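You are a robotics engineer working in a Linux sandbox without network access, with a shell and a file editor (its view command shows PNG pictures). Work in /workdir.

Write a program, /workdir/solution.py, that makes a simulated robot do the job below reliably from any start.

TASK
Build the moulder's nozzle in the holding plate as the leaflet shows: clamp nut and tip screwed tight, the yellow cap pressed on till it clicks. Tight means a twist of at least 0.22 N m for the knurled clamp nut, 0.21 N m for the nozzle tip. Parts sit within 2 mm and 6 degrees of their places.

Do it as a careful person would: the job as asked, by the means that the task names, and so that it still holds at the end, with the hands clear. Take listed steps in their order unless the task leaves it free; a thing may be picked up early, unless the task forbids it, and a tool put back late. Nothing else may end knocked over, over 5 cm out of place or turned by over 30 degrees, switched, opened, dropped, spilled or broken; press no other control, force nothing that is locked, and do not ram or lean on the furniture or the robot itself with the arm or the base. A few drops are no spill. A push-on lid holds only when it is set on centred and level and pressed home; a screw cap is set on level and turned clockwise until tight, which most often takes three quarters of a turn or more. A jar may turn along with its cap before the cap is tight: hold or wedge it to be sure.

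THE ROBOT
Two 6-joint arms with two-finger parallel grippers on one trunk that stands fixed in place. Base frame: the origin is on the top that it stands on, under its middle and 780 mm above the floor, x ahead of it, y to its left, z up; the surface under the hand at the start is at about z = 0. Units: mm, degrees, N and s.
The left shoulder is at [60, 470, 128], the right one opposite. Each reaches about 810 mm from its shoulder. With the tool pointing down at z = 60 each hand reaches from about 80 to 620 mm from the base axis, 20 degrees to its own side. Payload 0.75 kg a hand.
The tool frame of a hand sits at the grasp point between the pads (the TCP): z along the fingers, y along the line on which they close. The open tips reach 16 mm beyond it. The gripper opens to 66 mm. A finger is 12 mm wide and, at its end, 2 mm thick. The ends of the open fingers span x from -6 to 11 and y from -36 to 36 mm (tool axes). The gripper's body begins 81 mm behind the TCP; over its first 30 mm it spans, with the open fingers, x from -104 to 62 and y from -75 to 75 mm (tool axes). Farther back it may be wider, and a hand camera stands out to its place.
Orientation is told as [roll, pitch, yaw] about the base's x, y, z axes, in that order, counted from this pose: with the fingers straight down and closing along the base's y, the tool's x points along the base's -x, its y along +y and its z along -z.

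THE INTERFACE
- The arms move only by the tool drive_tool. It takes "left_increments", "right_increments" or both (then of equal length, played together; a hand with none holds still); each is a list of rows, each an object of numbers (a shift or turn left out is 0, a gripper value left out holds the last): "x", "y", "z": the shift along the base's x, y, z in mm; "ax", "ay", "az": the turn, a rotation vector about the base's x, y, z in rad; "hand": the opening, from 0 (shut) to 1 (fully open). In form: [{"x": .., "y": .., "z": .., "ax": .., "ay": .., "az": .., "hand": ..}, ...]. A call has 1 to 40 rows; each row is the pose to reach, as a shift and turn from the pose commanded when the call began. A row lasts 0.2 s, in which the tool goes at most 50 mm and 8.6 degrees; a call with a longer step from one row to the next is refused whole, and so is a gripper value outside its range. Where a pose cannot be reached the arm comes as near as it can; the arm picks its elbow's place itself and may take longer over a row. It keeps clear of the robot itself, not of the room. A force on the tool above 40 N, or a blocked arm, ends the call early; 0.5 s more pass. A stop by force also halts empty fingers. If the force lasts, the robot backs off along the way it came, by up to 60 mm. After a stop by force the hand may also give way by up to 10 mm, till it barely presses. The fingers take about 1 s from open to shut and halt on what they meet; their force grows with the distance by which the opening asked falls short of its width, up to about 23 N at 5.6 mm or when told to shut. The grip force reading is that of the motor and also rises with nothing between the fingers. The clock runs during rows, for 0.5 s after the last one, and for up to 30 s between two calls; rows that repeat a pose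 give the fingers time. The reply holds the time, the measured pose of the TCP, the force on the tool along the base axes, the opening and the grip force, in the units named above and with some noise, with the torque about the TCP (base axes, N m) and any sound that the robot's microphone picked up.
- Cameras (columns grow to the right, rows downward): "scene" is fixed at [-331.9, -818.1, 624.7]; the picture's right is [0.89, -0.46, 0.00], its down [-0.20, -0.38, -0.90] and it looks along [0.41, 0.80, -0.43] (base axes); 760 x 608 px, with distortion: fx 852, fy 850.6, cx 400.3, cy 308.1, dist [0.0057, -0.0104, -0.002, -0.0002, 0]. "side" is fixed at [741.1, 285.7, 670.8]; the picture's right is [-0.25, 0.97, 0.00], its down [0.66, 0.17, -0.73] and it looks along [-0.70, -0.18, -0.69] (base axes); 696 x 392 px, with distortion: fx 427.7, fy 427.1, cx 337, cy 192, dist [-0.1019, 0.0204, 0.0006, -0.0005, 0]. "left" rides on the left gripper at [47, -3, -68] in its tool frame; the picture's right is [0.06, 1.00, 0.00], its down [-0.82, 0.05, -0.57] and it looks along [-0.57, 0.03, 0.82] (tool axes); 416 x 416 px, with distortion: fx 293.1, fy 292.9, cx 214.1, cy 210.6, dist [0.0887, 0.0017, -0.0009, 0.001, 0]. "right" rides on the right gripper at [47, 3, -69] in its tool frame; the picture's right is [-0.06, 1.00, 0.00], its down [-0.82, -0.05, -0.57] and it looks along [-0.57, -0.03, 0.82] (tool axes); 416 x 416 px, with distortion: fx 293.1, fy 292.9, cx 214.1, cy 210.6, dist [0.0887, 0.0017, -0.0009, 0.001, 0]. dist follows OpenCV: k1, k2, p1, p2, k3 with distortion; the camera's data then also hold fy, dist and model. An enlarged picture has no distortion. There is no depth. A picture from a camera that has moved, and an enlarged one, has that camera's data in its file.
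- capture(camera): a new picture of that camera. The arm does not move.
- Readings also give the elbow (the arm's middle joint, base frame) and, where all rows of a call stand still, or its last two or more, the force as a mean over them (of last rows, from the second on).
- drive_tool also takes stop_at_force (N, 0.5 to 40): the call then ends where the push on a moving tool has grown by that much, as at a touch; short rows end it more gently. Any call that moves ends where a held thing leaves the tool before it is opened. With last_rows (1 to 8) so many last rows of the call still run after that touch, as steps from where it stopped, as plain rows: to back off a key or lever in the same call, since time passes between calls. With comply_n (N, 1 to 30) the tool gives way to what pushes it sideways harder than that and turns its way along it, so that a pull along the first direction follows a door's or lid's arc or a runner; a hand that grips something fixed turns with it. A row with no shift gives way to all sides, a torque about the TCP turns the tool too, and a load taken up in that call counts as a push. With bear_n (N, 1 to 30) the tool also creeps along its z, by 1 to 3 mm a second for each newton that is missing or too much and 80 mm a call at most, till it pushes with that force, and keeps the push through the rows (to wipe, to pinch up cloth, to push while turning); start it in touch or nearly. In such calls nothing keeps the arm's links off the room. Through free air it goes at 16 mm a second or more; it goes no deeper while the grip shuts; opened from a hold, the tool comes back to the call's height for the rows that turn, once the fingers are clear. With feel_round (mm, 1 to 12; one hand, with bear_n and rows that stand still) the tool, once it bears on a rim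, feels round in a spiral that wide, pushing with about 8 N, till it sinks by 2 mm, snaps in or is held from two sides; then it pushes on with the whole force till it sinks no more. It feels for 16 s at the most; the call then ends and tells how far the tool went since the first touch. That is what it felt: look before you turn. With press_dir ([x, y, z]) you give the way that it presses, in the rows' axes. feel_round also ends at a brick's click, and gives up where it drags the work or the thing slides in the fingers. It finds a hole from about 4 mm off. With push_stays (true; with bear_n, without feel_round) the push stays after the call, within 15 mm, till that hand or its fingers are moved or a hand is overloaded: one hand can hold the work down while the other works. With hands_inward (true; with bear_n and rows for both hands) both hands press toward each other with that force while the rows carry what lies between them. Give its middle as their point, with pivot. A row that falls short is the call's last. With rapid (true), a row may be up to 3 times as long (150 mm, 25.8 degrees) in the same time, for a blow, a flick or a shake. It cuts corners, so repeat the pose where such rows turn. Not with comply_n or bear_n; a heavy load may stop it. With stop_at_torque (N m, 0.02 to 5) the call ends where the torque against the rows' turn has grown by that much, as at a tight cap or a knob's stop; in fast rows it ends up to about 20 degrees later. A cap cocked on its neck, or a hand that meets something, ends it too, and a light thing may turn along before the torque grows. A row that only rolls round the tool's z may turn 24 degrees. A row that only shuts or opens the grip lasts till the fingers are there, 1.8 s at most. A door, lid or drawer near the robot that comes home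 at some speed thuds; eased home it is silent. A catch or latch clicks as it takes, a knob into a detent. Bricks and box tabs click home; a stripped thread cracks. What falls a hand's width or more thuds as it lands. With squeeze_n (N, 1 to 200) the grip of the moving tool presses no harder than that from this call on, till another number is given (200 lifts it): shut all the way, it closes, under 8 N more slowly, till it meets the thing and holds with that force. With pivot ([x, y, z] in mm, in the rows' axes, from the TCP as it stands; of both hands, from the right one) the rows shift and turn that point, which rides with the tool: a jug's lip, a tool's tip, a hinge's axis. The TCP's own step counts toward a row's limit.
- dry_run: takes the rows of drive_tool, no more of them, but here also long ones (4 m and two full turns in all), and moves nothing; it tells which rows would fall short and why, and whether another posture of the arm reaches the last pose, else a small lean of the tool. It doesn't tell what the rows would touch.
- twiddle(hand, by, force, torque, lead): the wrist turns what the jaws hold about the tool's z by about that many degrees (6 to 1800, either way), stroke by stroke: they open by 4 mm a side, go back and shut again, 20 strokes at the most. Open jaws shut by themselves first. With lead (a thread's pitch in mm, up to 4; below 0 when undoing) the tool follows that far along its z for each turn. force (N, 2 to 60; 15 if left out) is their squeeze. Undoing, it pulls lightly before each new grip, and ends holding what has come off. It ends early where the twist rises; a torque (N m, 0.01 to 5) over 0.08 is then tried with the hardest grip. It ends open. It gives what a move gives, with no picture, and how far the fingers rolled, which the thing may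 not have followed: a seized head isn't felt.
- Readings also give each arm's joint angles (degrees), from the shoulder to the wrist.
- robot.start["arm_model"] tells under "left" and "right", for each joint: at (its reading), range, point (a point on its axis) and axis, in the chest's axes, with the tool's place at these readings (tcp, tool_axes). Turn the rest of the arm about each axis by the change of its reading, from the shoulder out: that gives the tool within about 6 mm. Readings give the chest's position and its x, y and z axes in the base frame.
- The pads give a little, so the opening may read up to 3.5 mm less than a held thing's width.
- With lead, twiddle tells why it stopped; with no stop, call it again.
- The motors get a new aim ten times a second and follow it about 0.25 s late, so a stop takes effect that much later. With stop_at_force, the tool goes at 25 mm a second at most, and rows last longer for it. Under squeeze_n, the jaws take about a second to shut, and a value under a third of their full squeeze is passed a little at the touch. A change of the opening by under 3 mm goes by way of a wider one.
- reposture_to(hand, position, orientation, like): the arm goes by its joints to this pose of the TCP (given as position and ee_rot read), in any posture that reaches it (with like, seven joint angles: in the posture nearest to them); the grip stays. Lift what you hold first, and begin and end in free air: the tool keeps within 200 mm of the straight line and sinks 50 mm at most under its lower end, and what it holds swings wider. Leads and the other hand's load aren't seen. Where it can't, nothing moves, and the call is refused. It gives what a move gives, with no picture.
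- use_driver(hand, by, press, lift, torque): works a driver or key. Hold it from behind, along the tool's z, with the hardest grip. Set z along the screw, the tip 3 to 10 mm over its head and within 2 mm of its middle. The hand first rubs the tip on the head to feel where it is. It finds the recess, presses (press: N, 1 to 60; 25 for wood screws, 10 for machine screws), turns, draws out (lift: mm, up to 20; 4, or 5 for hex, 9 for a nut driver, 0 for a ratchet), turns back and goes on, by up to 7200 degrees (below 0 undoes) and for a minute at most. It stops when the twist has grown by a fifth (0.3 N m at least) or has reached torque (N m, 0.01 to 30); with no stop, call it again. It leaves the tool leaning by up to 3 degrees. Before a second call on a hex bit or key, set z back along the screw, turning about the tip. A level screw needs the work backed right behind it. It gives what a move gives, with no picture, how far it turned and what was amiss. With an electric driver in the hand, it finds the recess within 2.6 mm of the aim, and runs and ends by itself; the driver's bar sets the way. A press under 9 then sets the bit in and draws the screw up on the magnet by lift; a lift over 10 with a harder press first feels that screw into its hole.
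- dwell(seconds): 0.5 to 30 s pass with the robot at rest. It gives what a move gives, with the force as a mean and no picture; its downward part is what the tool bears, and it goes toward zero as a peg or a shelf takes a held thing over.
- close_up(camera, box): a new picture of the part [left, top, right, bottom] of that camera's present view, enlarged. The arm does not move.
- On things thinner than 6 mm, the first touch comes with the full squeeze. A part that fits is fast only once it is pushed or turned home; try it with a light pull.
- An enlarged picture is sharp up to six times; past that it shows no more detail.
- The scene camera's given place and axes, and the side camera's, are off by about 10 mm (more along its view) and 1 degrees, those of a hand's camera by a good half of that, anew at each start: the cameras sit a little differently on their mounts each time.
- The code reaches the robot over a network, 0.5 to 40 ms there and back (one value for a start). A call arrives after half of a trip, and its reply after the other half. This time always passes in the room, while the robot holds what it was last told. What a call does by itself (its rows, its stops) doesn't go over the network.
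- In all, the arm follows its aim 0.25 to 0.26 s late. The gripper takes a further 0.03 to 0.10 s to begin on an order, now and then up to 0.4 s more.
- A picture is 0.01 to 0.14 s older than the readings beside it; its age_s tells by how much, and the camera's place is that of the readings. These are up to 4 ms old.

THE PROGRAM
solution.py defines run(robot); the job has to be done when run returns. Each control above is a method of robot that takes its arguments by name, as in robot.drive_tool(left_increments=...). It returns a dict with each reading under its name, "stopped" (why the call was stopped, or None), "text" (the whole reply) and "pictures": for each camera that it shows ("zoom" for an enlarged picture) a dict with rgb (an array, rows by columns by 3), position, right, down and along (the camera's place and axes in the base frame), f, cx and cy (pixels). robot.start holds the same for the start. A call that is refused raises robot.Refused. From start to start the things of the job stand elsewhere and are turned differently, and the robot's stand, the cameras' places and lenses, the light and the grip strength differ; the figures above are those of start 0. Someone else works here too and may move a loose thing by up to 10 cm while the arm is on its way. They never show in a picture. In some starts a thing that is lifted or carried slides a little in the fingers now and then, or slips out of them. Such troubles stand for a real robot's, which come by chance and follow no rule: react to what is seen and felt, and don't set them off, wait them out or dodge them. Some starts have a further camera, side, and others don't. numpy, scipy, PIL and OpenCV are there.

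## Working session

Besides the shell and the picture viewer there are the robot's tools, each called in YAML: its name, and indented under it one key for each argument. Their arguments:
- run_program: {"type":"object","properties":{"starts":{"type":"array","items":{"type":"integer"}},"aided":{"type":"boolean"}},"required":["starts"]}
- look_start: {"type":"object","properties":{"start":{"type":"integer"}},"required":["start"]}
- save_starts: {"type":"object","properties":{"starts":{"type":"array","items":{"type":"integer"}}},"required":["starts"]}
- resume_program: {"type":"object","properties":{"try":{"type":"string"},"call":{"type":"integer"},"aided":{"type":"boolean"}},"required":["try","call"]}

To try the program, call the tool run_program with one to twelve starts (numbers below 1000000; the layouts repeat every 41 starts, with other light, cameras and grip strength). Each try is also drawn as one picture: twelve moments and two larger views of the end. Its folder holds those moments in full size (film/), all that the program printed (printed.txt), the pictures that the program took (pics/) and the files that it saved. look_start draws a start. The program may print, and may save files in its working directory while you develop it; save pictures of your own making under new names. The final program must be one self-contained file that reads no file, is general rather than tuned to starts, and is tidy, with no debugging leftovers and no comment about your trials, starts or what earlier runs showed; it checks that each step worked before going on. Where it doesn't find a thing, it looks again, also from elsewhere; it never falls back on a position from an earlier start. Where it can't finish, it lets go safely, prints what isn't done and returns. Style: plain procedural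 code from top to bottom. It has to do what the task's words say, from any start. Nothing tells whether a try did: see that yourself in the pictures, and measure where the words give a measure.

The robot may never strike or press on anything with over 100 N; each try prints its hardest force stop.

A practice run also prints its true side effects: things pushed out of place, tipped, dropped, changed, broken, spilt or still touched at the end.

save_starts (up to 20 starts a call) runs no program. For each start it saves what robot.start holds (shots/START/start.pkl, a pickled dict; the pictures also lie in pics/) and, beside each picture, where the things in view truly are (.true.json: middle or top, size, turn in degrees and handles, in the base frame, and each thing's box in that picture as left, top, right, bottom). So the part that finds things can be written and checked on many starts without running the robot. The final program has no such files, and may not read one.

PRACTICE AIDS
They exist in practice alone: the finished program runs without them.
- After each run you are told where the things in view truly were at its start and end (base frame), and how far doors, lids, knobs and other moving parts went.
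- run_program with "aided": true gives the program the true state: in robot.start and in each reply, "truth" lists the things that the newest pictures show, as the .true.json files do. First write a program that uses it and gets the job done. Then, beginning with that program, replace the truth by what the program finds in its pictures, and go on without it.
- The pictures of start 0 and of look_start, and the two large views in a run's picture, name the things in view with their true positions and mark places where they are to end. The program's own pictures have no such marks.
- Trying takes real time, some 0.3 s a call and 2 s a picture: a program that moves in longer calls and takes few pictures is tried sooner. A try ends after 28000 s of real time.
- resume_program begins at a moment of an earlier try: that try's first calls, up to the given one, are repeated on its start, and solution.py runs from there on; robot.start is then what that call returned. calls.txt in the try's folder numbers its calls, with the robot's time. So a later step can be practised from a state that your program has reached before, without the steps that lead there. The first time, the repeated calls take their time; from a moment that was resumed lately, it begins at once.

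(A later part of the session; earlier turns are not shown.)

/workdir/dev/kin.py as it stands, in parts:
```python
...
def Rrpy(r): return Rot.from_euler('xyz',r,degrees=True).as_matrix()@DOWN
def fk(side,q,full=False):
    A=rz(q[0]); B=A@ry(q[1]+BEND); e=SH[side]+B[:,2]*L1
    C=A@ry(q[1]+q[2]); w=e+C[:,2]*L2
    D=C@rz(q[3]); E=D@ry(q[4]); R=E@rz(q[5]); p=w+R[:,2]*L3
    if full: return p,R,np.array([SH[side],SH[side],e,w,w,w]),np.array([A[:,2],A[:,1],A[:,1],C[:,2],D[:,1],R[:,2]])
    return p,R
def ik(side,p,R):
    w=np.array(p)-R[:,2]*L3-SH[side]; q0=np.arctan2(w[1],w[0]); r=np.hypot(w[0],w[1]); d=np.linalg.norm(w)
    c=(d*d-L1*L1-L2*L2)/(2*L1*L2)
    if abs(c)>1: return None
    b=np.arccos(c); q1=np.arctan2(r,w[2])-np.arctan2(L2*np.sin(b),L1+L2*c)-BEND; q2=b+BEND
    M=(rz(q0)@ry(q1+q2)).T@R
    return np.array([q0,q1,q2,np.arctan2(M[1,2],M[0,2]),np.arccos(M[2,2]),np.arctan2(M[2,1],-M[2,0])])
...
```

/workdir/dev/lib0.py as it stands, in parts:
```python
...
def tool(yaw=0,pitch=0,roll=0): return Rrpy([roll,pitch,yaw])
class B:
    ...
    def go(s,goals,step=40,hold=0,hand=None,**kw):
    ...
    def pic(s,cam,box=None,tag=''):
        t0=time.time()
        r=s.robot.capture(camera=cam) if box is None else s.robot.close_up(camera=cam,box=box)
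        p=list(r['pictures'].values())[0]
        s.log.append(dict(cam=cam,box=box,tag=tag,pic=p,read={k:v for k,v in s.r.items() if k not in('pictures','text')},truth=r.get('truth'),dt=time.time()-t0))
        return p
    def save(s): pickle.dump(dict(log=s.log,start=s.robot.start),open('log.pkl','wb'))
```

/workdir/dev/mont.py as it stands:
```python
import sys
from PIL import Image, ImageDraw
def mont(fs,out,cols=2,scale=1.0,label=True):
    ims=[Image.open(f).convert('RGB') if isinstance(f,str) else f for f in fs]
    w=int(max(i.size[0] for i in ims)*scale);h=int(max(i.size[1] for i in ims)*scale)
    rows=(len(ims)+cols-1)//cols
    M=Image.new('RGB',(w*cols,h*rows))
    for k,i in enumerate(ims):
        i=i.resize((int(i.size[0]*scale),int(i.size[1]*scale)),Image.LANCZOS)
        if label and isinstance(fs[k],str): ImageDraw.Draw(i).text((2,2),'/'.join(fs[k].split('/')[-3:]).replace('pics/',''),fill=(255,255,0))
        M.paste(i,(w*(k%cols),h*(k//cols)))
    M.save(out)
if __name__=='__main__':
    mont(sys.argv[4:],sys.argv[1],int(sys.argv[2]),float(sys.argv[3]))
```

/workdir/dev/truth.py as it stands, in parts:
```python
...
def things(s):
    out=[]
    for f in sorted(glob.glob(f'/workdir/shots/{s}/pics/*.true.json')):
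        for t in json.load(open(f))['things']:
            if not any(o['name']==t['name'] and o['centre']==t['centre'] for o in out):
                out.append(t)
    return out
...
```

View /workdir/dev/m1.png

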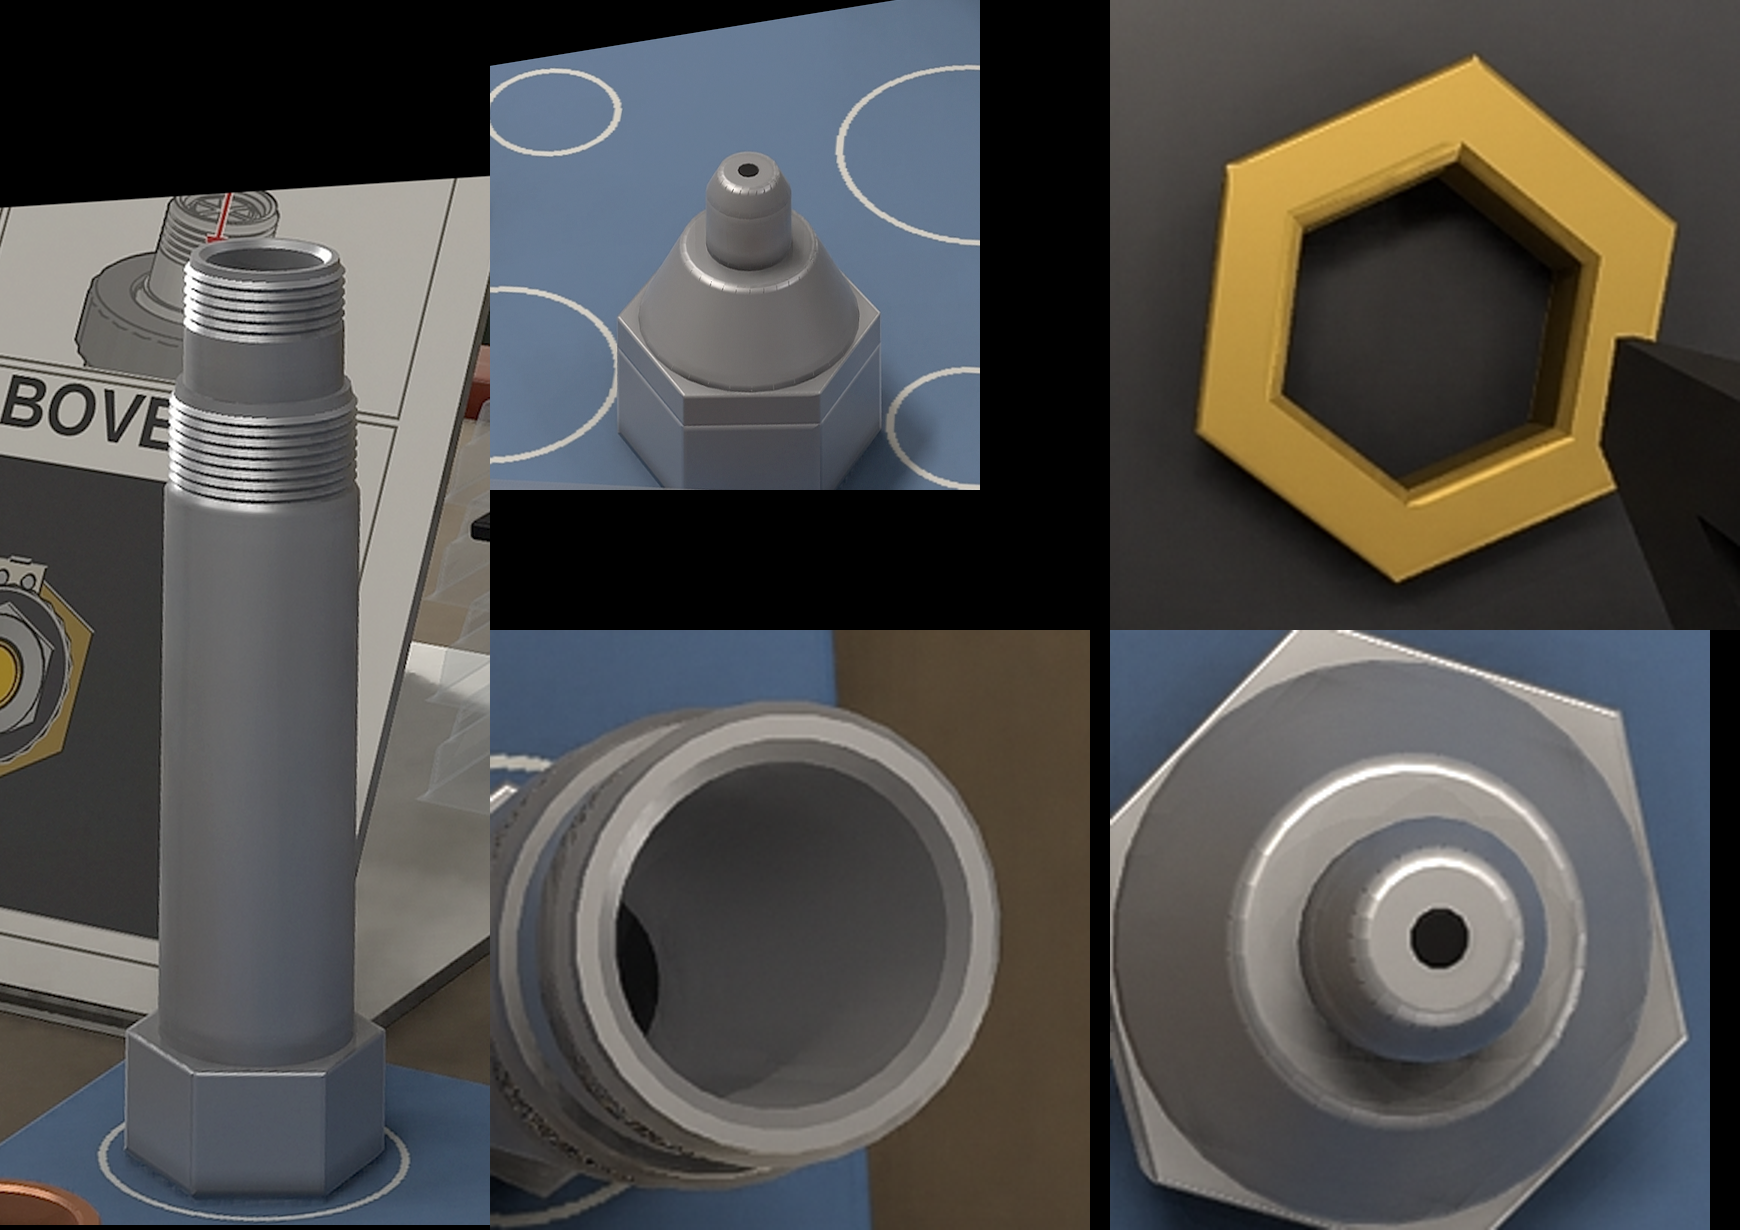

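```bash
cd /workdir; cat > solution.py <<'E'
import sys,time; sys.path.insert(0,'/workdir/dev')
from lib0 import *
import kin, truth, os
from study import cam, proj
def run(robot):
    b=B(robot); s=int(os.getcwd().split('start')[-1]); T=truth.things(s); rng=np.random.default_rng(0)
    c=np.array([t for t in T if 'body' in t['name']][0]['centre'])
    b.go({'left':([230,450,280],tool(0,0)),'right':([300,c[1]-20,200],tool(0,0))},hold=1); b.pic('right'); b.pic('right',[80,50,330,300])
    b.go({'right':([310,c[1]-100,200],tool(50,0))},hold=1); b.pic('right'); b.pic('right',[80,50,330,300])
    # gripper seen by the other hand
    b.go({'left':([230,90,300],tool(-90,-40)),'right':([230,-130,200],tool(0,0))},hold=1); b.pic('left',tag='g')
    b.go({'right':([230,-130,200],tool(90,0))},hold=1); b.pic('left',tag='g')
    b.go({'right':([230,-130,200],tool(90,0))},hold=4,hand=.25); b.pic('left',tag='g'); b.pic('left',[130,80,290,240],tag='g')
    b.go({'right':([230,-130,200],tool(0,0))},hold=1); b.pic('left',[130,80,290,240],tag='g')
    rec=[]
    for P in ({'left':([285,110,200],tool(0,0)),'right':([200,-250,200],tool(0,0))},{'left':([200,300,200],tool(0,0)),'right':([285,0,180],tool(0,0))}):
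        b.go(P,hold=1); q0={h:kin.ik(h,*b.cmd[h]) for h in P}; d=np.zeros(6)
        for i in range(70):
            d=np.clip(d+rng.normal(size=6)*np.array([.5,.5,.8,1.2,1.2,1.2])*(1 if i%3 else .4),-2.5,2.5)
            b.go({h:kin.fk(h,q0[h]+np.radians(d)) for h in P},hold=0)
            rec.append((dict(b.cmd),{k:v for k,v in b.r.items() if k not in('text','pictures')}))
            if i%14==13:
                for j in range(2):
                    b.r=robot.dwell(seconds=1+2*j); rec.append((dict(b.cmd),{k:v for k,v in b.r.items() if k not in('text','pictures')}))
    pickle.dump(rec,open('rec.pkl','wb')); b.save()
E
```

```text
(no output)
```

run_program:
  starts: [14,15,17,18]
  aided: true

```text
start 14: the program ran to its end; ended at 180 s after 177 calls; force stops 0; side effects: none; picture: runs/009_start14/film.png
truly, at the start (base frame, mm): holding plate middle [285.0, 0.0, 16.0], turned -90.0 degrees; nozzle body middle [436.0, -280.0, 38.0], turned -148.0 degrees; melt filter middle [76.0, -108.0, 8.0], turned 36.0 degrees; mixing element middle [327.0, -99.0, 17.0], turned 60.0 degrees; mixing element middle [251.0, -141.0, 17.0], turned -87.0 degrees; mixing element middle [88.0, 60.0, 9.0], turned 4.0 degrees; mixing element middle [332.0, -142.0, 17.0], turned -34.0 degrees; insulating ring middle [223.0, 118.0, 13.0], turned 39.0 degrees; heater band middle [216.0, 243.0, 18.0], turned 0.0 degrees; heater band middle [288.0, 243.0, 18.0], turned 0.0 degrees; sensor ring middle [290.0, 139.0, 13.0], turned 180.0 degrees; heater band middle [360.0, 243.0, 18.0], turned 0.0 degrees; copper sealing ring middle [140.0, -135.0, 4.0], turned 121.0 degrees; knurled clamp nut middle [360.0, 145.0, 14.0], turned -90.0 degrees; nozzle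 tip middle [114.0, 106.0, 18.0], turned -91.0 degrees; tip cap middle [370.0, 3.0, 8.0], turned 45.0 degrees
truly, at the end (base frame, mm): holding plate middle [285.0, 0.0, 16.0], turned -90.0 degrees; nozzle body middle [436.0, -280.0, 38.0], turned -148.0 degrees; melt filter middle [76.0, -108.0, 8.0], turned 36.0 degrees; mixing element middle [327.0, -99.0, 17.0], turned 60.0 degrees; mixing element middle [251.0, -141.0, 17.0], turned -87.0 degrees; mixing element middle [88.0, 60.0, 9.0], turned 4.0 degrees; mixing element middle [332.0, -142.0, 17.0], turned -34.0 degrees; insulating ring middle [223.0, 118.0, 13.0], turned 39.0 degrees; heater band middle [216.0, 243.0, 18.0], turned 0.0 degrees; heater band middle [288.0, 243.0, 18.0], turned 0.0 degrees; sensor ring middle [290.0, 139.0, 13.0], turned 180.0 degrees; heater band middle [360.0, 243.0, 18.0], turned 0.0 degrees; copper sealing ring middle [140.0, -135.0, 4.0], turned 121.0 degrees; knurled clamp nut middle [360.0, 145.0, 14.0], turned -90.0 degrees; nozzle tip middle [114.0, 106.0, 18.0], turned -91.0 degrees; tip cap middle [370.0, 3.0, 8.0], turned 45.0 degrees

start 15: the program ran to its end; ended at 175 s after 177 calls; force stops 0; side effects: none; picture: runs/009_start15/film.png
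truly, at the start (base frame, mm): holding plate middle [279.0, 4.0, 16.0], turned -93.0 degrees; nozzle body middle [414.0, -146.0, 69.0], turned 89.0 degrees; melt filter middle [184.0, 55.0, 8.0], turned -175.0 degrees; mixing element middle [137.0, 68.0, 9.0], turned -146.0 degrees; mixing element middle [176.0, 132.0, 17.0], turned 28.0 degrees; mixing element middle [293.0, -108.0, 17.0], turned 37.0 degrees; mixing element middle [384.0, -248.0, 17.0], turned -31.0 degrees; insulating ring middle [220.0, 145.0, 13.0], turned -90.0 degrees; heater band middle [220.0, 207.0, 18.0], turned 162.0 degrees; heater band middle [288.0, 243.0, 18.0], turned 0.0 degrees; sensor ring middle [226.0, 320.0, 5.0], turned -66.0 degrees; heater band middle [360.0, 243.0, 18.0], turned 0.0 degrees; copper sealing ring middle [197.0, -164.0, 12.0], turned 121.0 degrees; knurled clamp nut middle [283.0, 137.0, 14.0], turned -3.0 degrees; nozzle tip middle [192.0, -264.0, 26.0], turned 115.0 degrees; tip cap middle [177.0, 11.0, 8.0], turned 107.0 degrees
truly, at the end (base frame, mm): holding plate middle [279.0, 4.0, 16.0], turned -93.0 degrees; nozzle body middle [414.0, -146.0, 69.0], turned 89.0 degrees; melt filter middle [184.0, 55.0, 8.0], turned -175.0 degrees; mixing element middle [137.0, 68.0, 9.0], turned -146.0 degrees; mixing element middle [176.0, 132.0, 17.0], turned 28.0 degrees; mixing element middle [293.0, -108.0, 17.0], turned 37.0 degrees; mixing element middle [384.0, -248.0, 17.0], turned -31.0 degrees; insulating ring middle [220.0, 145.0, 13.0], turned -90.0 degrees; heater band middle [220.0, 207.0, 18.0], turned 162.0 degrees; heater band middle [288.0, 243.0, 18.0], turned 0.0 degrees; sensor ring middle [226.0, 320.0, 5.0], turned -66.0 degrees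; heater band middle [360.0, 243.0, 18.0], turned 0.0 degrees; copper sealing ring middle [197.0, -164.0, 12.0], turned 121.0 degrees; knurled clamp nut middle [283.0, 137.0, 14.0], turned -3.0 degrees; nozzle tip middle [192.0, -264.0, 26.0], turned 115.0 degrees; tip cap middle [177.0, 11.0, 8.0], turned 107.0 degrees

start 17: the program ran to its end; ended at 176 s after 177 calls; force stops 0; side effects: none; picture: runs/009_start17/film.png
truly, at the start (base frame, mm): holding plate middle [285.0, 100.0, 16.0], turned -90.0 degrees; nozzle body middle [435.0, -190.0, 33.0], turned -153.0 degrees; melt filter middle [145.0, 170.0, 8.0], turned -46.0 degrees; mixing element middle [180.0, -75.0, 17.0], turned 112.0 degrees; mixing element middle [313.0, -143.0, 17.0], turned -4.0 degrees; mixing element middle [325.0, -8.0, 17.0], turned 168.0 degrees; mixing element middle [72.0, 118.0, 9.0], turned -62.0 degrees; insulating ring middle [227.0, 222.0, 13.0], turned -2.0 degrees; heater band middle [214.0, 302.0, 18.0], turned 93.0 degrees; heater band middle [288.0, 343.0, 18.0], turned 0.0 degrees; sensor ring middle [290.0, 239.0, 13.0], turned -180.0 degrees; heater band middle [360.0, 343.0, 18.0], turned 0.0 degrees; copper sealing ring middle [72.0, -65.0, 4.0], turned 145.0 degrees; knurled clamp nut middle [348.0, 229.0, 14.0], turned -4.0 degrees; nozzle tip middle [288.0, -59.0, 26.0], turned 36.0 degrees; tip cap middle [44.0, 211.0, 8.0], turned -178.0 degrees
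truly, at the end (base frame, mm): holding plate middle [285.0, 100.0, 16.0], turned -90.0 degrees; nozzle body middle [435.0, -190.0, 33.0], turned -153.0 degrees; melt filter middle [145.0, 170.0, 8.0], turned -46.0 degrees; mixing element middle [180.0, -75.0, 17.0], turned 112.0 degrees; mixing element middle [313.0, -143.0, 17.0], turned -4.0 degrees; mixing element middle [325.0, -8.0, 17.0], turned 168.0 degrees; mixing element middle [72.0, 118.0, 9.0], turned -62.0 degrees; insulating ring middle [227.0, 222.0, 13.0], turned -2.0 degrees; heater band middle [214.0, 302.0, 18.0], turned 93.0 degrees; heater band middle [288.0, 343.0, 18.0], turned 0.0 degrees; sensor ring middle [290.0, 239.0, 13.0], turned -180.0 degrees; heater band middle [360.0, 343.0, 18.0], turned 0.0 degrees; copper sealing ring middle [72.0, -65.0, 4.0], turned 145.0 degrees; knurled clamp nut middle [348.0, 229.0, 14.0], turned -4.0 degrees; nozzle tip middle [288.0, -59.0, 26.0], turned 36.0 degrees; tip cap middle [44.0, 211.0, 8.0], turned -178.0 degrees

start 18: the program ran to its end; ended at 176 s after 177 calls; force stops 0; side effects: none; picture: runs/009_start18/film.png
truly, at the start (base frame, mm): holding plate middle [285.0, 200.0, 16.0], turned -90.0 degrees; nozzle body middle [445.0, -64.0, 61.0], turned 172.0 degrees; melt filter middle [36.0, 127.0, 8.0], turned 28.0 degrees; mixing element middle [209.0, -31.0, 17.0], turned 17.0 degrees; mixing element middle [357.0, 21.0, 17.0], turned -178.0 degrees; mixing element middle [192.0, 177.0, 9.0], turned 129.0 degrees; mixing element middle [371.0, 264.0, 9.0], turned -101.0 degrees; insulating ring middle [220.0, 345.0, 13.0], turned -90.0 degrees; heater band middle [216.0, 443.0, 18.0], turned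 0.0 degrees; heater band middle [288.0, 443.0, 18.0], turned 0.0 degrees; sensor ring middle [290.0, 339.0, 13.0], turned -180.0 degrees; heater band middle [360.0, 443.0, 18.0], turned 0.0 degrees; copper sealing ring middle [186.0, 19.0, 12.0], turned -84.0 degrees; knurled clamp nut middle [360.0, 345.0, 14.0], turned -90.0 degrees; nozzle tip middle [296.0, 12.0, 26.0], turned 141.0 degrees; tip cap middle [62.0, 215.0, 8.0], turned -25.0 degrees
truly, at the end (base frame, mm): holding plate middle [285.0, 200.0, 16.0], turned -90.0 degrees; nozzle body middle [445.0, -64.0, 61.0], turned 172.0 degrees; melt filter middle [36.0, 127.0, 8.0], turned 28.0 degrees; mixing element middle [209.0, -31.0, 17.0], turned 17.0 degrees; mixing element middle [357.0, 21.0, 17.0], turned -178.0 degrees; mixing element middle [192.0, 177.0, 9.0], turned 129.0 degrees; mixing element middle [371.0, 264.0, 9.0], turned -101.0 degrees; insulating ring middle [220.0, 345.0, 13.0], turned -90.0 degrees; heater band middle [216.0, 443.0, 18.0], turned 0.0 degrees; heater band middle [288.0, 443.0, 18.0], turned 0.0 degrees; sensor ring middle [290.0, 339.0, 13.0], turned -180.0 degrees; heater band middle [360.0, 443.0, 18.0], turned 0.0 degrees; copper sealing ring middle [186.0, 19.0, 12.0], turned -84.0 degrees; knurled clamp nut middle [360.0, 345.0, 14.0], turned -90.0 degrees; nozzle tip middle [296.0, 12.0, 26.0], turned 141.0 degrees; tip cap middle [62.0, 215.0, 8.0], turned -25.0 degrees
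```

```bash
cd /workdir; python3 - <<'E'
import sys,pickle; sys.path.insert(0,'dev')
from mont import mont
from PIL import Image
import numpy as np, kin
np.set_printoptions(precision=2,suppress=True,linewidth=200)
g=lambda a:Image.fromarray((255*(a/255.)**.65).astype(np.uint8))
ims=[]
for s in (14,15,17,18):
    L=pickle.load(open(f'runs/009_start{s}/log.pkl','rb'))['log']
    ims+=[g(L[i]['pic']['rgb']) for i in (1,3)]
ims+=[g(L[i]['pic']['rgb']) for i in (4,5,7,8)]
mont(ims,'dev/m1.png',4)
from scipy.optimize import least_squares
for s in (14,15,17):
    rec=pickle.load(open(f'runs/009_start{s}/rec.pkl','rb'))
    for h in('left','right'):
      for R in (rec[:80],rec[80:]):
        C=np.degrees([kin.ik(h,*c[h]) for c,r in R]); Q=np.degrees([kin.ik(h,r[h+'_position'],kin.Rrpy(r[h+'_ee_rot'])) for c,r in R]); out=[]
        mv=np.abs(np.diff(C,axis=0)).sum(1)>1e-6
        for j in range(6):
            f=lambda x:(np.clip(Q[:-1,j],C[1:,j]-x[0]-x[1],C[1:,j]-x[0]+x[1])-Q[1:,j])[mv]
            r=least_squares(f,[np.mean(C[:,j]-Q[:,j]),.2]); out.append([*r.x,r.fun.std(),np.diff(Q[:,j])[~mv].std()])
        o=np.array(out).T; print(s,h[0],'b',o[0],'d',o[1],'sd',o[2],'creep',o[3])
E
```

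```text
14 l b [ 0.03  0.16 -0.45 -0.11  0.11  0.09] d [0.22 0.63 0.31 0.2  0.28 0.19] sd [0.06 0.05 0.13 0.11 0.17 0.14] creep [0.02 0.06 0.1  0.05 0.09 0.03]
14 l b [-0.12  0.82  0.27  0.03 -0.72 -0.09] d [0.21 0.37 0.39 0.21 0.24 0.17] sd [0.13 0.05 0.09 0.12 0.11 0.21] creep [0.05 0.03 0.05 0.06 0.05 0.05]
14 r b [-0.13  0.49 -0.05  0.12 -0.39 -0.09] d [0.15 0.43 0.43 0.2  0.21 0.1 ] sd [0.11 0.06 0.08 0.11 0.11 0.16] creep [0.02 0.05 0.05 0.04 0.05 0.08]
14 r b [-0.15 -0.15 -0.91  0.22  0.44 -0.03] d [0.12 0.84 0.28 0.17 0.09 0.19] sd [0.05 0.09 0.28 0.11 0.23 0.11] creep [0.01 0.06 0.21 0.05 0.15 0.03]
15 l b [-0.05  0.   -0.32 -0.07 -0.03 -0.07] d [0.21 0.78 0.39 0.2  0.27 0.16] sd [0.1  0.09 0.19 0.13 0.15 0.18] creep [0.02 0.04 0.05 0.05 0.05 0.02]
15 l b [-0.21  0.62  0.4   0.03 -0.77 -0.18] d [0.18 0.41 0.52 0.19 0.26 0.16] sd [0.15 0.1  0.16 0.11 0.15 0.25] creep [0.05 0.05 0.09 0.04 0.05 0.06]
15 r b [-0.07  0.33  0.14  0.15 -0.43 -0.09] d [0.19 0.52 0.45 0.17 0.27 0.21] sd [0.15 0.08 0.12 0.12 0.12 0.17] creep [0.03 0.07 0.07 0.02 0.08 0.03]
15 r b [-0.1  -0.55 -0.54  0.26  0.32  0.  ] d [0.15 0.91 0.38 0.15 0.19 0.24] sd [0.07 0.09 0.34 0.12 0.28 0.14] creep [0.01 0.08 0.12 0.05 0.1  0.01]
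17 l b [ 0.18 -0.59 -0.38 -0.52  0.09  0.2 ] d [0.2  0.75 0.42 0.2  0.15 0.14] sd [0.08 0.07 0.15 0.1  0.19 0.12] creep [0.04 0.06 0.06 0.06 0.07 0.04]
17 l b [ 0.2   0.14 -0.15 -0.43 -0.15  0.26] d [0.13 0.38 0.46 0.17 0.2  0.22] sd [0.12 0.08 0.11 0.1  0.12 0.18] creep [0.05 0.04 0.07 0.04 0.07 0.05]
17 r b [-0.39 -0.08  0.3   0.88 -0.6  -0.47] d [0.2  0.42 0.42 0.19 0.26 0.22] sd [0.12 0.05 0.08 0.11 0.11 0.16] creep [0.03 0.04 0.05 0.05 0.06 0.1 ]
17 r b [-0.22 -1.33  0.71  0.89 -0.7   0.03] d [0.19 0.96 0.27 0.2  0.23 0.21] sd [0.07 0.09 0.27 0.12 0.23 0.14] creep [0.02 0.09 0.16 0.06 0.14 0.03]
```

View /workdir/dev/m1.png

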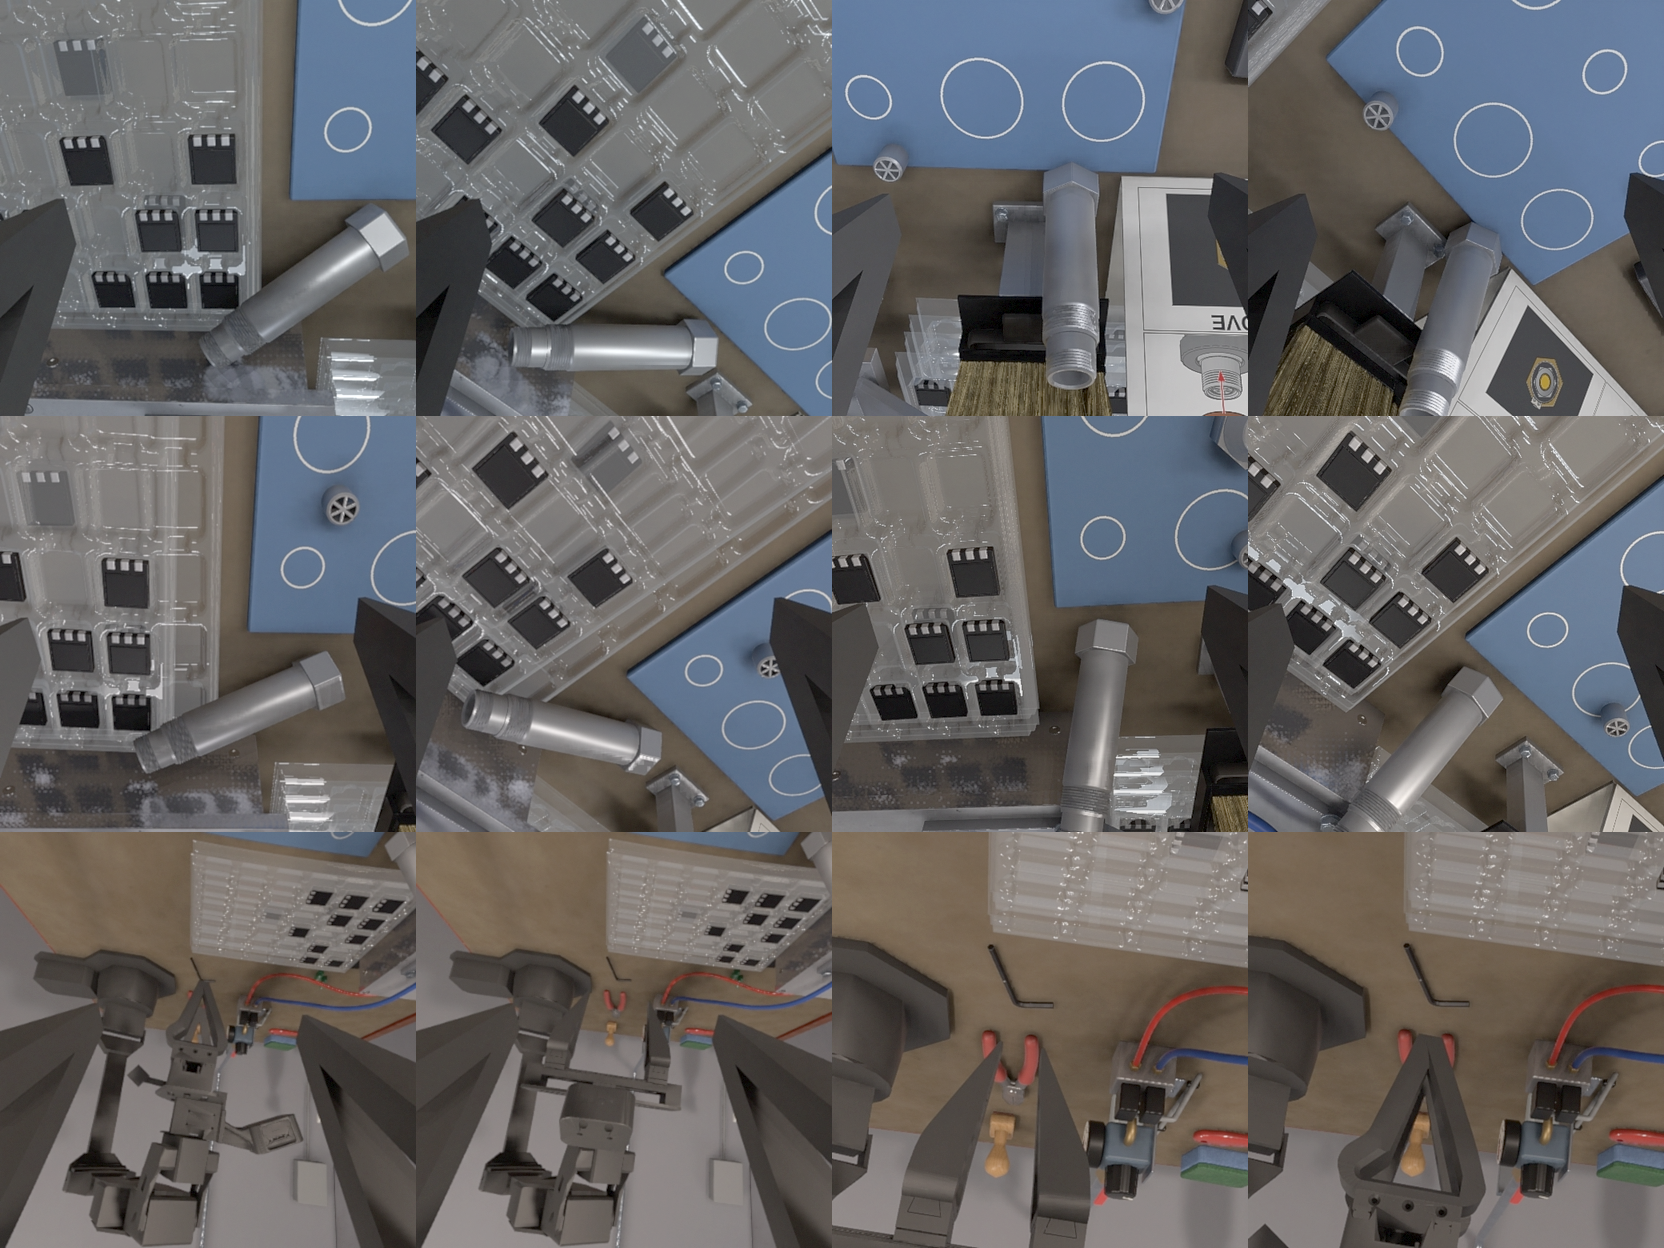

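```bash
cd /workdir
mkdir -p src; cat > src/10_arm.py <<'E'
"""Build the moulder's mixing nozzle in its holding plate, as the leaflet shows.

The arms first calibrate themselves from their own pictures of the bench. Each part is then found
by fitting its drawing to the pictures, set upright if need be, fitted, and checked.
Lengths are in mm and angles in radians, unless a name says otherwise. A pose is (place, axes).
"""
from types import SimpleNamespace

import cv2
import numpy as np
from scipy.optimize import least_squares
from scipy.spatial.transform import Rotation

DEG = np.pi / 180
X, Y, Z = np.eye(3)
DOWN = np.diag([-1.0, 1.0, -1.0])

# ---------------------------------------------------------------- geometry


def unit(v):
    return v / (np.linalg.norm(v, axis=-1, keepdims=True) + 1e-12)


def length(v):
    return np.linalg.norm(v, axis=-1)


def turn(vector):
    """The rotation matrix of a rotation vector."""
    return cv2.Rodrigues(np.asarray(vector, float))[0]


def turn_between(axes_from, axes_to):
    return Rotation.from_matrix(axes_to @ axes_from.T).as_rotvec()


def angle_between(a, b):
    return np.arccos(np.clip(unit(a) @ unit(b), -1, 1))


def swing(a, b):
    """The smallest rotation that takes direction a to direction b."""
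    return turn(unit(np.cross(a, b) + 1e-9 * X) * angle_between(a, b))


def wrap(angle, period=2 * np.pi):
    return (angle + period / 2) % period - period / 2


def heading(v):
    return np.arctan2(v[1], v[0])


def chain(a, b):
    """Pose b, given in the frame a, as seen from outside."""
    return a[0] + a[1] @ b[0], a[1] @ b[1]


def inverse(pose):
    return -pose[0] @ pose[1], pose[1].T


def shifted(pose, shift):
    return pose[0] + shift, pose[1]


def to_world(pose, points):
    return points @ pose[1].T + pose[0]


def to_local(pose, points):
    return (points - pose[0]) @ pose[1]


def tilt(pose):
    return angle_between(pose[1][:, 2], Z)


def hand_axes(yaw, pitch=0.0):
    """Fingers down; a positive pitch turns the hand camera toward the vertical."""
    return turn(Z * yaw) @ turn(Y * pitch) @ DOWN


# ---------------------------------------------------------------- the arms

UPPER_ARM, FOREARM, HAND, ELBOW_BEND = 305.85, 300.0, 199.7, 11.227 * DEG
JOINT_LOW = np.array([-170, -100, 24, -100, 22, -168]) * DEG
JOINT_HIGH = np.array([170, 68, 165, 100, 123, 168]) * DEG
FULL_OPENING = 66.0
FINGER_REACH = 16.0


def arm_pose(arm, q):
    """The tool's pose at the given joint angles."""
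    waist = turn(Z * q[0])
    forearm = waist @ turn(Y * (q[1] + q[2]))
    axes = forearm @ turn(Z * q[3]) @ turn(Y * q[4]) @ turn(Z * q[5])
    elbow = arm.shoulder + waist @ turn(Y * (q[1] + ELBOW_BEND))[:, 2] * UPPER_ARM
    return elbow + forearm[:, 2] * FOREARM + axes[:, 2] * HAND, axes


def arm_joints(arm, pose):
    """The joint angles of a pose; the elbow comes out straight if the pose is too far."""
    wrist = pose[0] - pose[1][:, 2] * HAND - arm.shoulder
    bend = np.arccos(np.clip((wrist @ wrist - UPPER_ARM ** 2 - FOREARM ** 2) / (2 * UPPER_ARM * FOREARM), -1, 1))
    lean = np.arctan2(length(wrist[:2]), wrist[2])
    lean -= np.arctan2(FOREARM * np.sin(bend), UPPER_ARM + FOREARM * np.cos(bend))
    m = (turn(Z * heading(wrist)) @ turn(Y * (lean + bend))).T @ pose[1]
    return np.array([heading(wrist), lean - ELBOW_BEND, bend + ELBOW_BEND, heading(m[:, 2]),
                     np.arccos(np.clip(m[2, 2], -1, 1)), np.arctan2(m[2, 1], -m[2, 0])])


def levers(q):
    """How far out the wrist is from the shoulder and from the elbow, in metres."""
    fore = FOREARM * np.sin(q[1] + q[2])
    return np.array([UPPER_ARM * np.sin(q[1] + ELBOW_BEND) + fore, fore]) / 1000


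def joint_error(errors, q):
    """What the joints truly have beyond their readings: six offsets, and sag at shoulder and elbow."""
    return errors[:6] + np.r_[0, errors[6:8] * (levers(q) - 0.3), 0, 0, 0]


def tool_pose(arm):
    return arm_pose(arm, arm.q + joint_error(arm.errors, arm.q))


def readings_for(arm, pose):
    q = arm_joints(arm, pose)
    return q - joint_error(arm.errors, q)


def joint_room(arm, pose):
    """How far the nearest joint is from its limit; negative where the pose is out of reach."""
    q = readings_for(arm, pose)
    return min((q - JOINT_LOW).min(), (JOINT_HIGH - q).min())


def friction(q):
    """By how much each moving joint trails its command."""
    return np.array([0.19, 0.05 + 1.6 * abs(levers(q)[0]), 0.4, 0.19, 0.23, 0.18]) * DEG


def take_readings(job, reply):
    job.reply = reply
    for arm in job.arms:
        axes = Rotation.from_euler("xyz", reply[arm.side + "_ee_rot"], degrees=True).as_matrix() @ DOWN
        arm.q = arm_joints(arm, (np.array(reply[arm.side + "_position"]), axes))
        arm.opening = reply[arm.side + "_grip_width"]
        arm.force = np.array(reply[arm.side + "_force"])


def rows_through(arm, aims, opening):
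    """Rows that lead the command through the given joint angles, in steps that the robot accepts."""
    rows, last = [], arm.aim
    for aim in aims:
        a, b = arm_pose(arm, last), arm_pose(arm, aim)
        count = int(max(length(b[0] - a[0]) / 46, length(turn_between(a[1], b[1])) / (8.2 * DEG))) + 1
        rows += [last + (aim - last) * (k + 1) / count for k in range(count)]
        last = aim
    return rows


def play(job, aims, opening=None, **options):
    """Send each arm's command through its list of joint angles. Tells whether the rows ran to their end."""
    plans = [(arm, rows_through(arm, way, opening)) for arm, way in aims]
    count = max(len(rows) for _, rows in plans)
    for first in range(0, count, 40):
        call = {}
        for arm, rows in plans:
            start = arm_pose(arm, arm.aim)
            call[arm.side + "_increments"] = []
            for k in range(first, min(first + 40, count)):
                arm.aim = rows[min(k, len(rows) - 1)]
                place, axes = arm_pose(arm, arm.aim)
                step = np.r_[place - start[0], turn_between(start[1], axes)].round(5)
                row = dict(zip(("x", "y", "z", "ax", "ay", "az"), step.tolist()))
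                if opening is not None:
                    row["hand"] = float(np.clip(opening / FULL_OPENING, 0, 1))
                call[arm.side + "_increments"].append(row)
        take_readings(job, job.robot.drive_tool(**call, **options))
        if job.reply["stopped"]:
            for arm, _ in plans:
                arm.aim = arm.q
            return False
    return True


def lead(arm, way):
    """Commands that run ahead of a way of joint angles by the joints' friction, and the last direction of each."""
    aims, reached, direction = [], arm.q.copy(), np.zeros(6)
    for q in way:
        moving = abs(q - reached) > 0.02 * DEG
        direction = np.where(moving, np.sign(q - reached), direction)
        reached = np.where(moving, q, reached)
        aims.append(q + direction * friction(q))
    return aims, direction


def follow(job, ways, rest=1, touching=False, **options):
    """Move arms along ways of joint angles. In free air, where they end tells where the command is."""
    led = [(arm, arm.q, *lead(arm, way)) for arm, way in ways]
    done = play(job, [(arm, aims + aims[-1:] * rest) for arm, _, aims, _ in led], **options)
    for arm, before, _, direction in led:
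        band = friction(arm.q)
        if done and not touching and np.all(abs(arm.aim - arm.q) < band + 1.5 * DEG):
            moved = (arm.q - before) * direction > 0.12 * DEG
            arm.aim = np.where(moved, arm.q + direction * band, np.clip(arm.aim, arm.q - band, arm.q + band))
    return done


def straight_way(arm, a, b, pace):
    """Joint angles along the straight line between two poses, pace mm apart."""
    rotation = turn_between(a[1], b[1])
    count = int(max(length(b[0] - a[0]) / pace, length(rotation) / (7 * DEG))) + 1
    return [readings_for(arm, (a[0] + (b[0] - a[0]) * s, turn(rotation * s) @ a[1]))
            for s in np.arange(1, count + 1) / count]


def joint_way(arm, a, b):
    """Joint angles from a to b, easing in and out."""
    middle = arm_pose(arm, (a + b) / 2)
    ends = [arm_pose(arm, a), arm_pose(arm, b)]
    far = sum(length(end[0] - middle[0]) for end in ends)
    round_by = sum(length(turn_between(end[1], middle[1])) for end in ends)
    count = int(max(far / 38, round_by / (7.2 * DEG))) + 2
    steps = np.r_[0.5, np.ones(count - 2), 0.5]
    return [a + (b - a) * s for s in np.cumsum(steps) / steps.sum()]


def glide(job, arm, pose, pace=12.0, **options):
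    return follow(job, [(arm, straight_way(arm, tool_pose(arm), pose, pace))], **options)


def settle(job, arm, pose, within=0.35, tries=5):
    """Bring the fingertips to their place in spite of friction; the light wrist joints do the last of it."""
    tips = Z * FINGER_REACH
    for _ in range(tries):
        now = tool_pose(arm)
        miss = to_world(pose, tips) - to_world(now, tips)
        coarse = abs(miss @ now[1][:, 2]) > 1.0 or length(turn_between(now[1], pose[1])) > 1.0 * DEG
        across = miss - now[1][:, 2] * (miss @ now[1][:, 2])
        if not coarse and length(across) < within:
            return True
        q = readings_for(arm, pose)
        if not coarse and length(across) < 2.5:
            nod = turn(np.cross(now[1][:, 2], across) / (HAND + FINGER_REACH)) @ now[1]
            q = np.r_[arm.q[:3], readings_for(arm, (now[0] + (nod - now[1])[:, 2] * HAND, nod))[3:5], arm.q[5]]
        follow(job, [(arm, [q])])
    return False


def set_fingers(job, arm, opening, **options):
    return play(job, [(arm, [arm.aim])], opening=opening, **options)


def new_arm(start, side):
    seen = start["pictures"][side]
    axes = Rotation.from_euler("xyz", start[side + "_ee_rot"], degrees=True).as_matrix() @ DOWN
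    mount = chain(inverse((np.array(start[side + "_position"]), axes)), camera_pose(seen))
    shoulder = np.array(start["chest position"]) + start["arm_model"][side]["point"][1]
    return SimpleNamespace(side=side, shoulder=shoulder, errors=np.zeros(8), mount=mount, holds=None)


E
cat > src/20_pictures.py <<'E'
# ---------------------------------------------------------------- pictures


def camera_pose(picture):
    u, _, v = np.linalg.svd(np.array([picture["right"], picture["down"], picture["along"]]).T)
    return np.array(picture["position"]), u @ v


def new_view(arm, picture):
    rgb = np.ascontiguousarray(picture["rgb"], np.uint8)
    f, cx, cy = picture["f"], picture["cx"], picture["cy"]
    if "dist" in picture:
        lens = np.array([[f, 0, cx], [0, picture["fy"], cy], [0, 0, 1]])
        maps = cv2.initUndistortRectifyMap(lens, np.array(picture["dist"], float), None,
                                           np.array([[f, 0, cx], [0, f, cy], [0, 0, 1]]), rgb.shape[1::-1], cv2.CV_32F)
        rgb = cv2.remap(rgb, *maps, cv2.INTER_CUBIC, borderMode=cv2.BORDER_REPLICATE)
    view = SimpleNamespace(arm=arm, q=arm.q, opening=arm.opening, rgb=rgb, f=f, centre=np.array([cx, cy]), slopes={})
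    place_view(view)
    return view


def place_view(view):
    view.tool = arm_pose(view.arm, view.q + joint_error(view.arm.errors, view.q))
    view.pose = chain(view.tool, view.arm.mount)


def wide_view(job, arm):
    return new_view(arm, job.robot.capture(camera=arm.side)["pictures"][arm.side])


def close_view(job, arm, point, radius):
    """An enlarged picture of what lies within radius of a point."""
    lens = job.robot.start["pictures"][arm.side]
    size = min(lens["rgb"].shape[:2])
    local = to_local(chain(tool_pose(arm), arm.mount), point)
    depth = max(local[2], 10.0)
    half = np.clip(lens["f"] * radius * length(local) / depth ** 2, size / 12, size / 2)
    middle = np.clip(local[:2] / depth * lens["f"] + [lens["cx"], lens["cy"]], half, size - half)
    box = np.r_[middle - half, middle + half].round().astype(int).tolist()
    return new_view(arm, job.robot.close_up(camera=arm.side, box=box)["pictures"]["zoom"])


def project(view, points):
    local = to_local(view.pose, points)
    return local[..., :2] / np.maximum(local[..., 2:], 1.0) * view.f + view.centre


def sight_lines(view, pixels):
    """Unit directions, in the camera's axes, of the lines of sight through pixels."""
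    flat = (pixels - view.centre) / view.f
    return unit(np.concatenate([flat, np.ones_like(flat[..., :1])], -1))


def sample(image, pixels):
    """The image's values at pixels (any shape by 2), between pixels too."""
    flat = pixels.reshape(-1, 2).astype(np.float32)
    grid = np.concatenate([flat, np.zeros((256 - len(flat) % 256, 2), np.float32)]).reshape(-1, 256, 2)
    values = cv2.remap(image, grid, None, cv2.INTER_LINEAR, borderMode=cv2.BORDER_REPLICATE)
    return values.reshape(-1, *image.shape[2:])[:len(flat)].reshape(pixels.shape[:-1] + image.shape[2:])


def in_frame(view, pixels, margin=5):
    return np.all((pixels > margin) & (pixels < np.array(view.rgb.shape[1::-1]) - 1 - margin), -1)


E
cat > dev/build.py <<'E'
import glob,sys
src=''.join(open(f).read() for f in sorted(glob.glob('/workdir/src/*.py')))
open('/workdir/dev/sol.py','w').write(src)
if len(sys.argv)>1:
    tail='' if sys.argv[1]=='final' else '\n\n'+open(sys.argv[1]).read()
    open('/workdir/solution.py','w').write(src.rstrip('\n')+'\n'+tail)
E
cat > dev/t_survey.py <<'E'
import pickle,time
def run(robot):
    t0=time.time()
    job=SimpleNamespace(robot=robot,arms=[new_arm(robot.start,s) for s in('left','right')])
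    take_readings(job,robot.start)
    for a in job.arms: a.aim=a.q
    L,R=job.arms; views=[]
    Rp=[(300,-60,195,0,20),(150,0,200,0,25),(130,-150,220,0,30),(170,-300,220,0,30),(330,-310,220,0,25),(340,-170,220,20,25),(290,-200,190,70,0),(310,-150,200,125,0),(300,-120,200,180,0),(230,-40,190,130,0)]
    Lp=[(300,230,220,0,25),(150,300,220,0,30),(130,150,220,0,30),(170,40,200,0,25),(320,90,200,0,20),(340,400,220,-20,25),(290,470,200,-70,0),(310,330,200,-125,0),(330,260,200,-180,0),(230,400,190,-130,0)]
    for r,l in zip(Rp,Lp):
        ways=[]
        for a,p in((R,r),(L,l)):
            pose=(np.array(p[:3],float),hand_axes(p[3]*DEG,p[4]*DEG))
            if joint_room(a,pose)<0: print('far',p)
            ways.append((a,joint_way(a,a.q,readings_for(a,pose))))
        if not follow(job,ways): print(job.reply['stopped'])
        for a,w in ways:
            views.append(wide_view(job,a)); views[-1].err=a.q-w[-1]
    pickle.dump((job.arms,views),open('survey.pkl','wb'))
    rng=np.random.default_rng(0); out=[]
    for i in range(6):
        pose=(np.array([285,-20,180.])+rng.normal(size=3)*[6,6,4],hand_axes(1.))
        follow(job,[(R,joint_way(R,R.q,readings_for(R,pose)))]); e=[length((tool_pose(R)[0]-pose[0])[:2])]
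        for k in range(5):
            if settle(job,R,pose,tries=1): break
            e.append(length((tool_pose(R)[0]-pose[0])[:2]))
        p2=shifted(pose,-10*Z); glide(job,R,p2,4)
        out.append((np.round(e,1).tolist(),(tool_pose(R)[0]-p2[0]).round(1).tolist()))
    open('log.txt','w').write(str(out)+f'\n{t0} {time.time()-t0} {job.reply["t"]}\n')
E
python3 dev/build.py dev/t_survey.py; python3 - <<'E'
import sys,pickle; sys.path.insert(0,'/workdir/dev')
from sol import *
st=pickle.load(open('/workdir/shots/1/start.pkl','rb'))
L,R=[new_arm(st,s) for s in('left','right')]
src=open('/workdir/dev/t_survey.py').read().split('\n')
exec([l for l in src if 'Rp=' in l][0].strip()); exec([l for l in src if 'Lp=' in l][0].strip())
for a,P in((R,Rp),(L,Lp)): print([round(joint_room(a,(np.array(p[:3],float),hand_axes(p[3]*DEG,p[4]*DEG)))/DEG) for p in P])
E
```

```text
[14, 20, 25, 17, 14, 4, 40, 36, 34, 32]
[16, 18, 25, 23, 14, 13, 38, 39, 26, 37]
```

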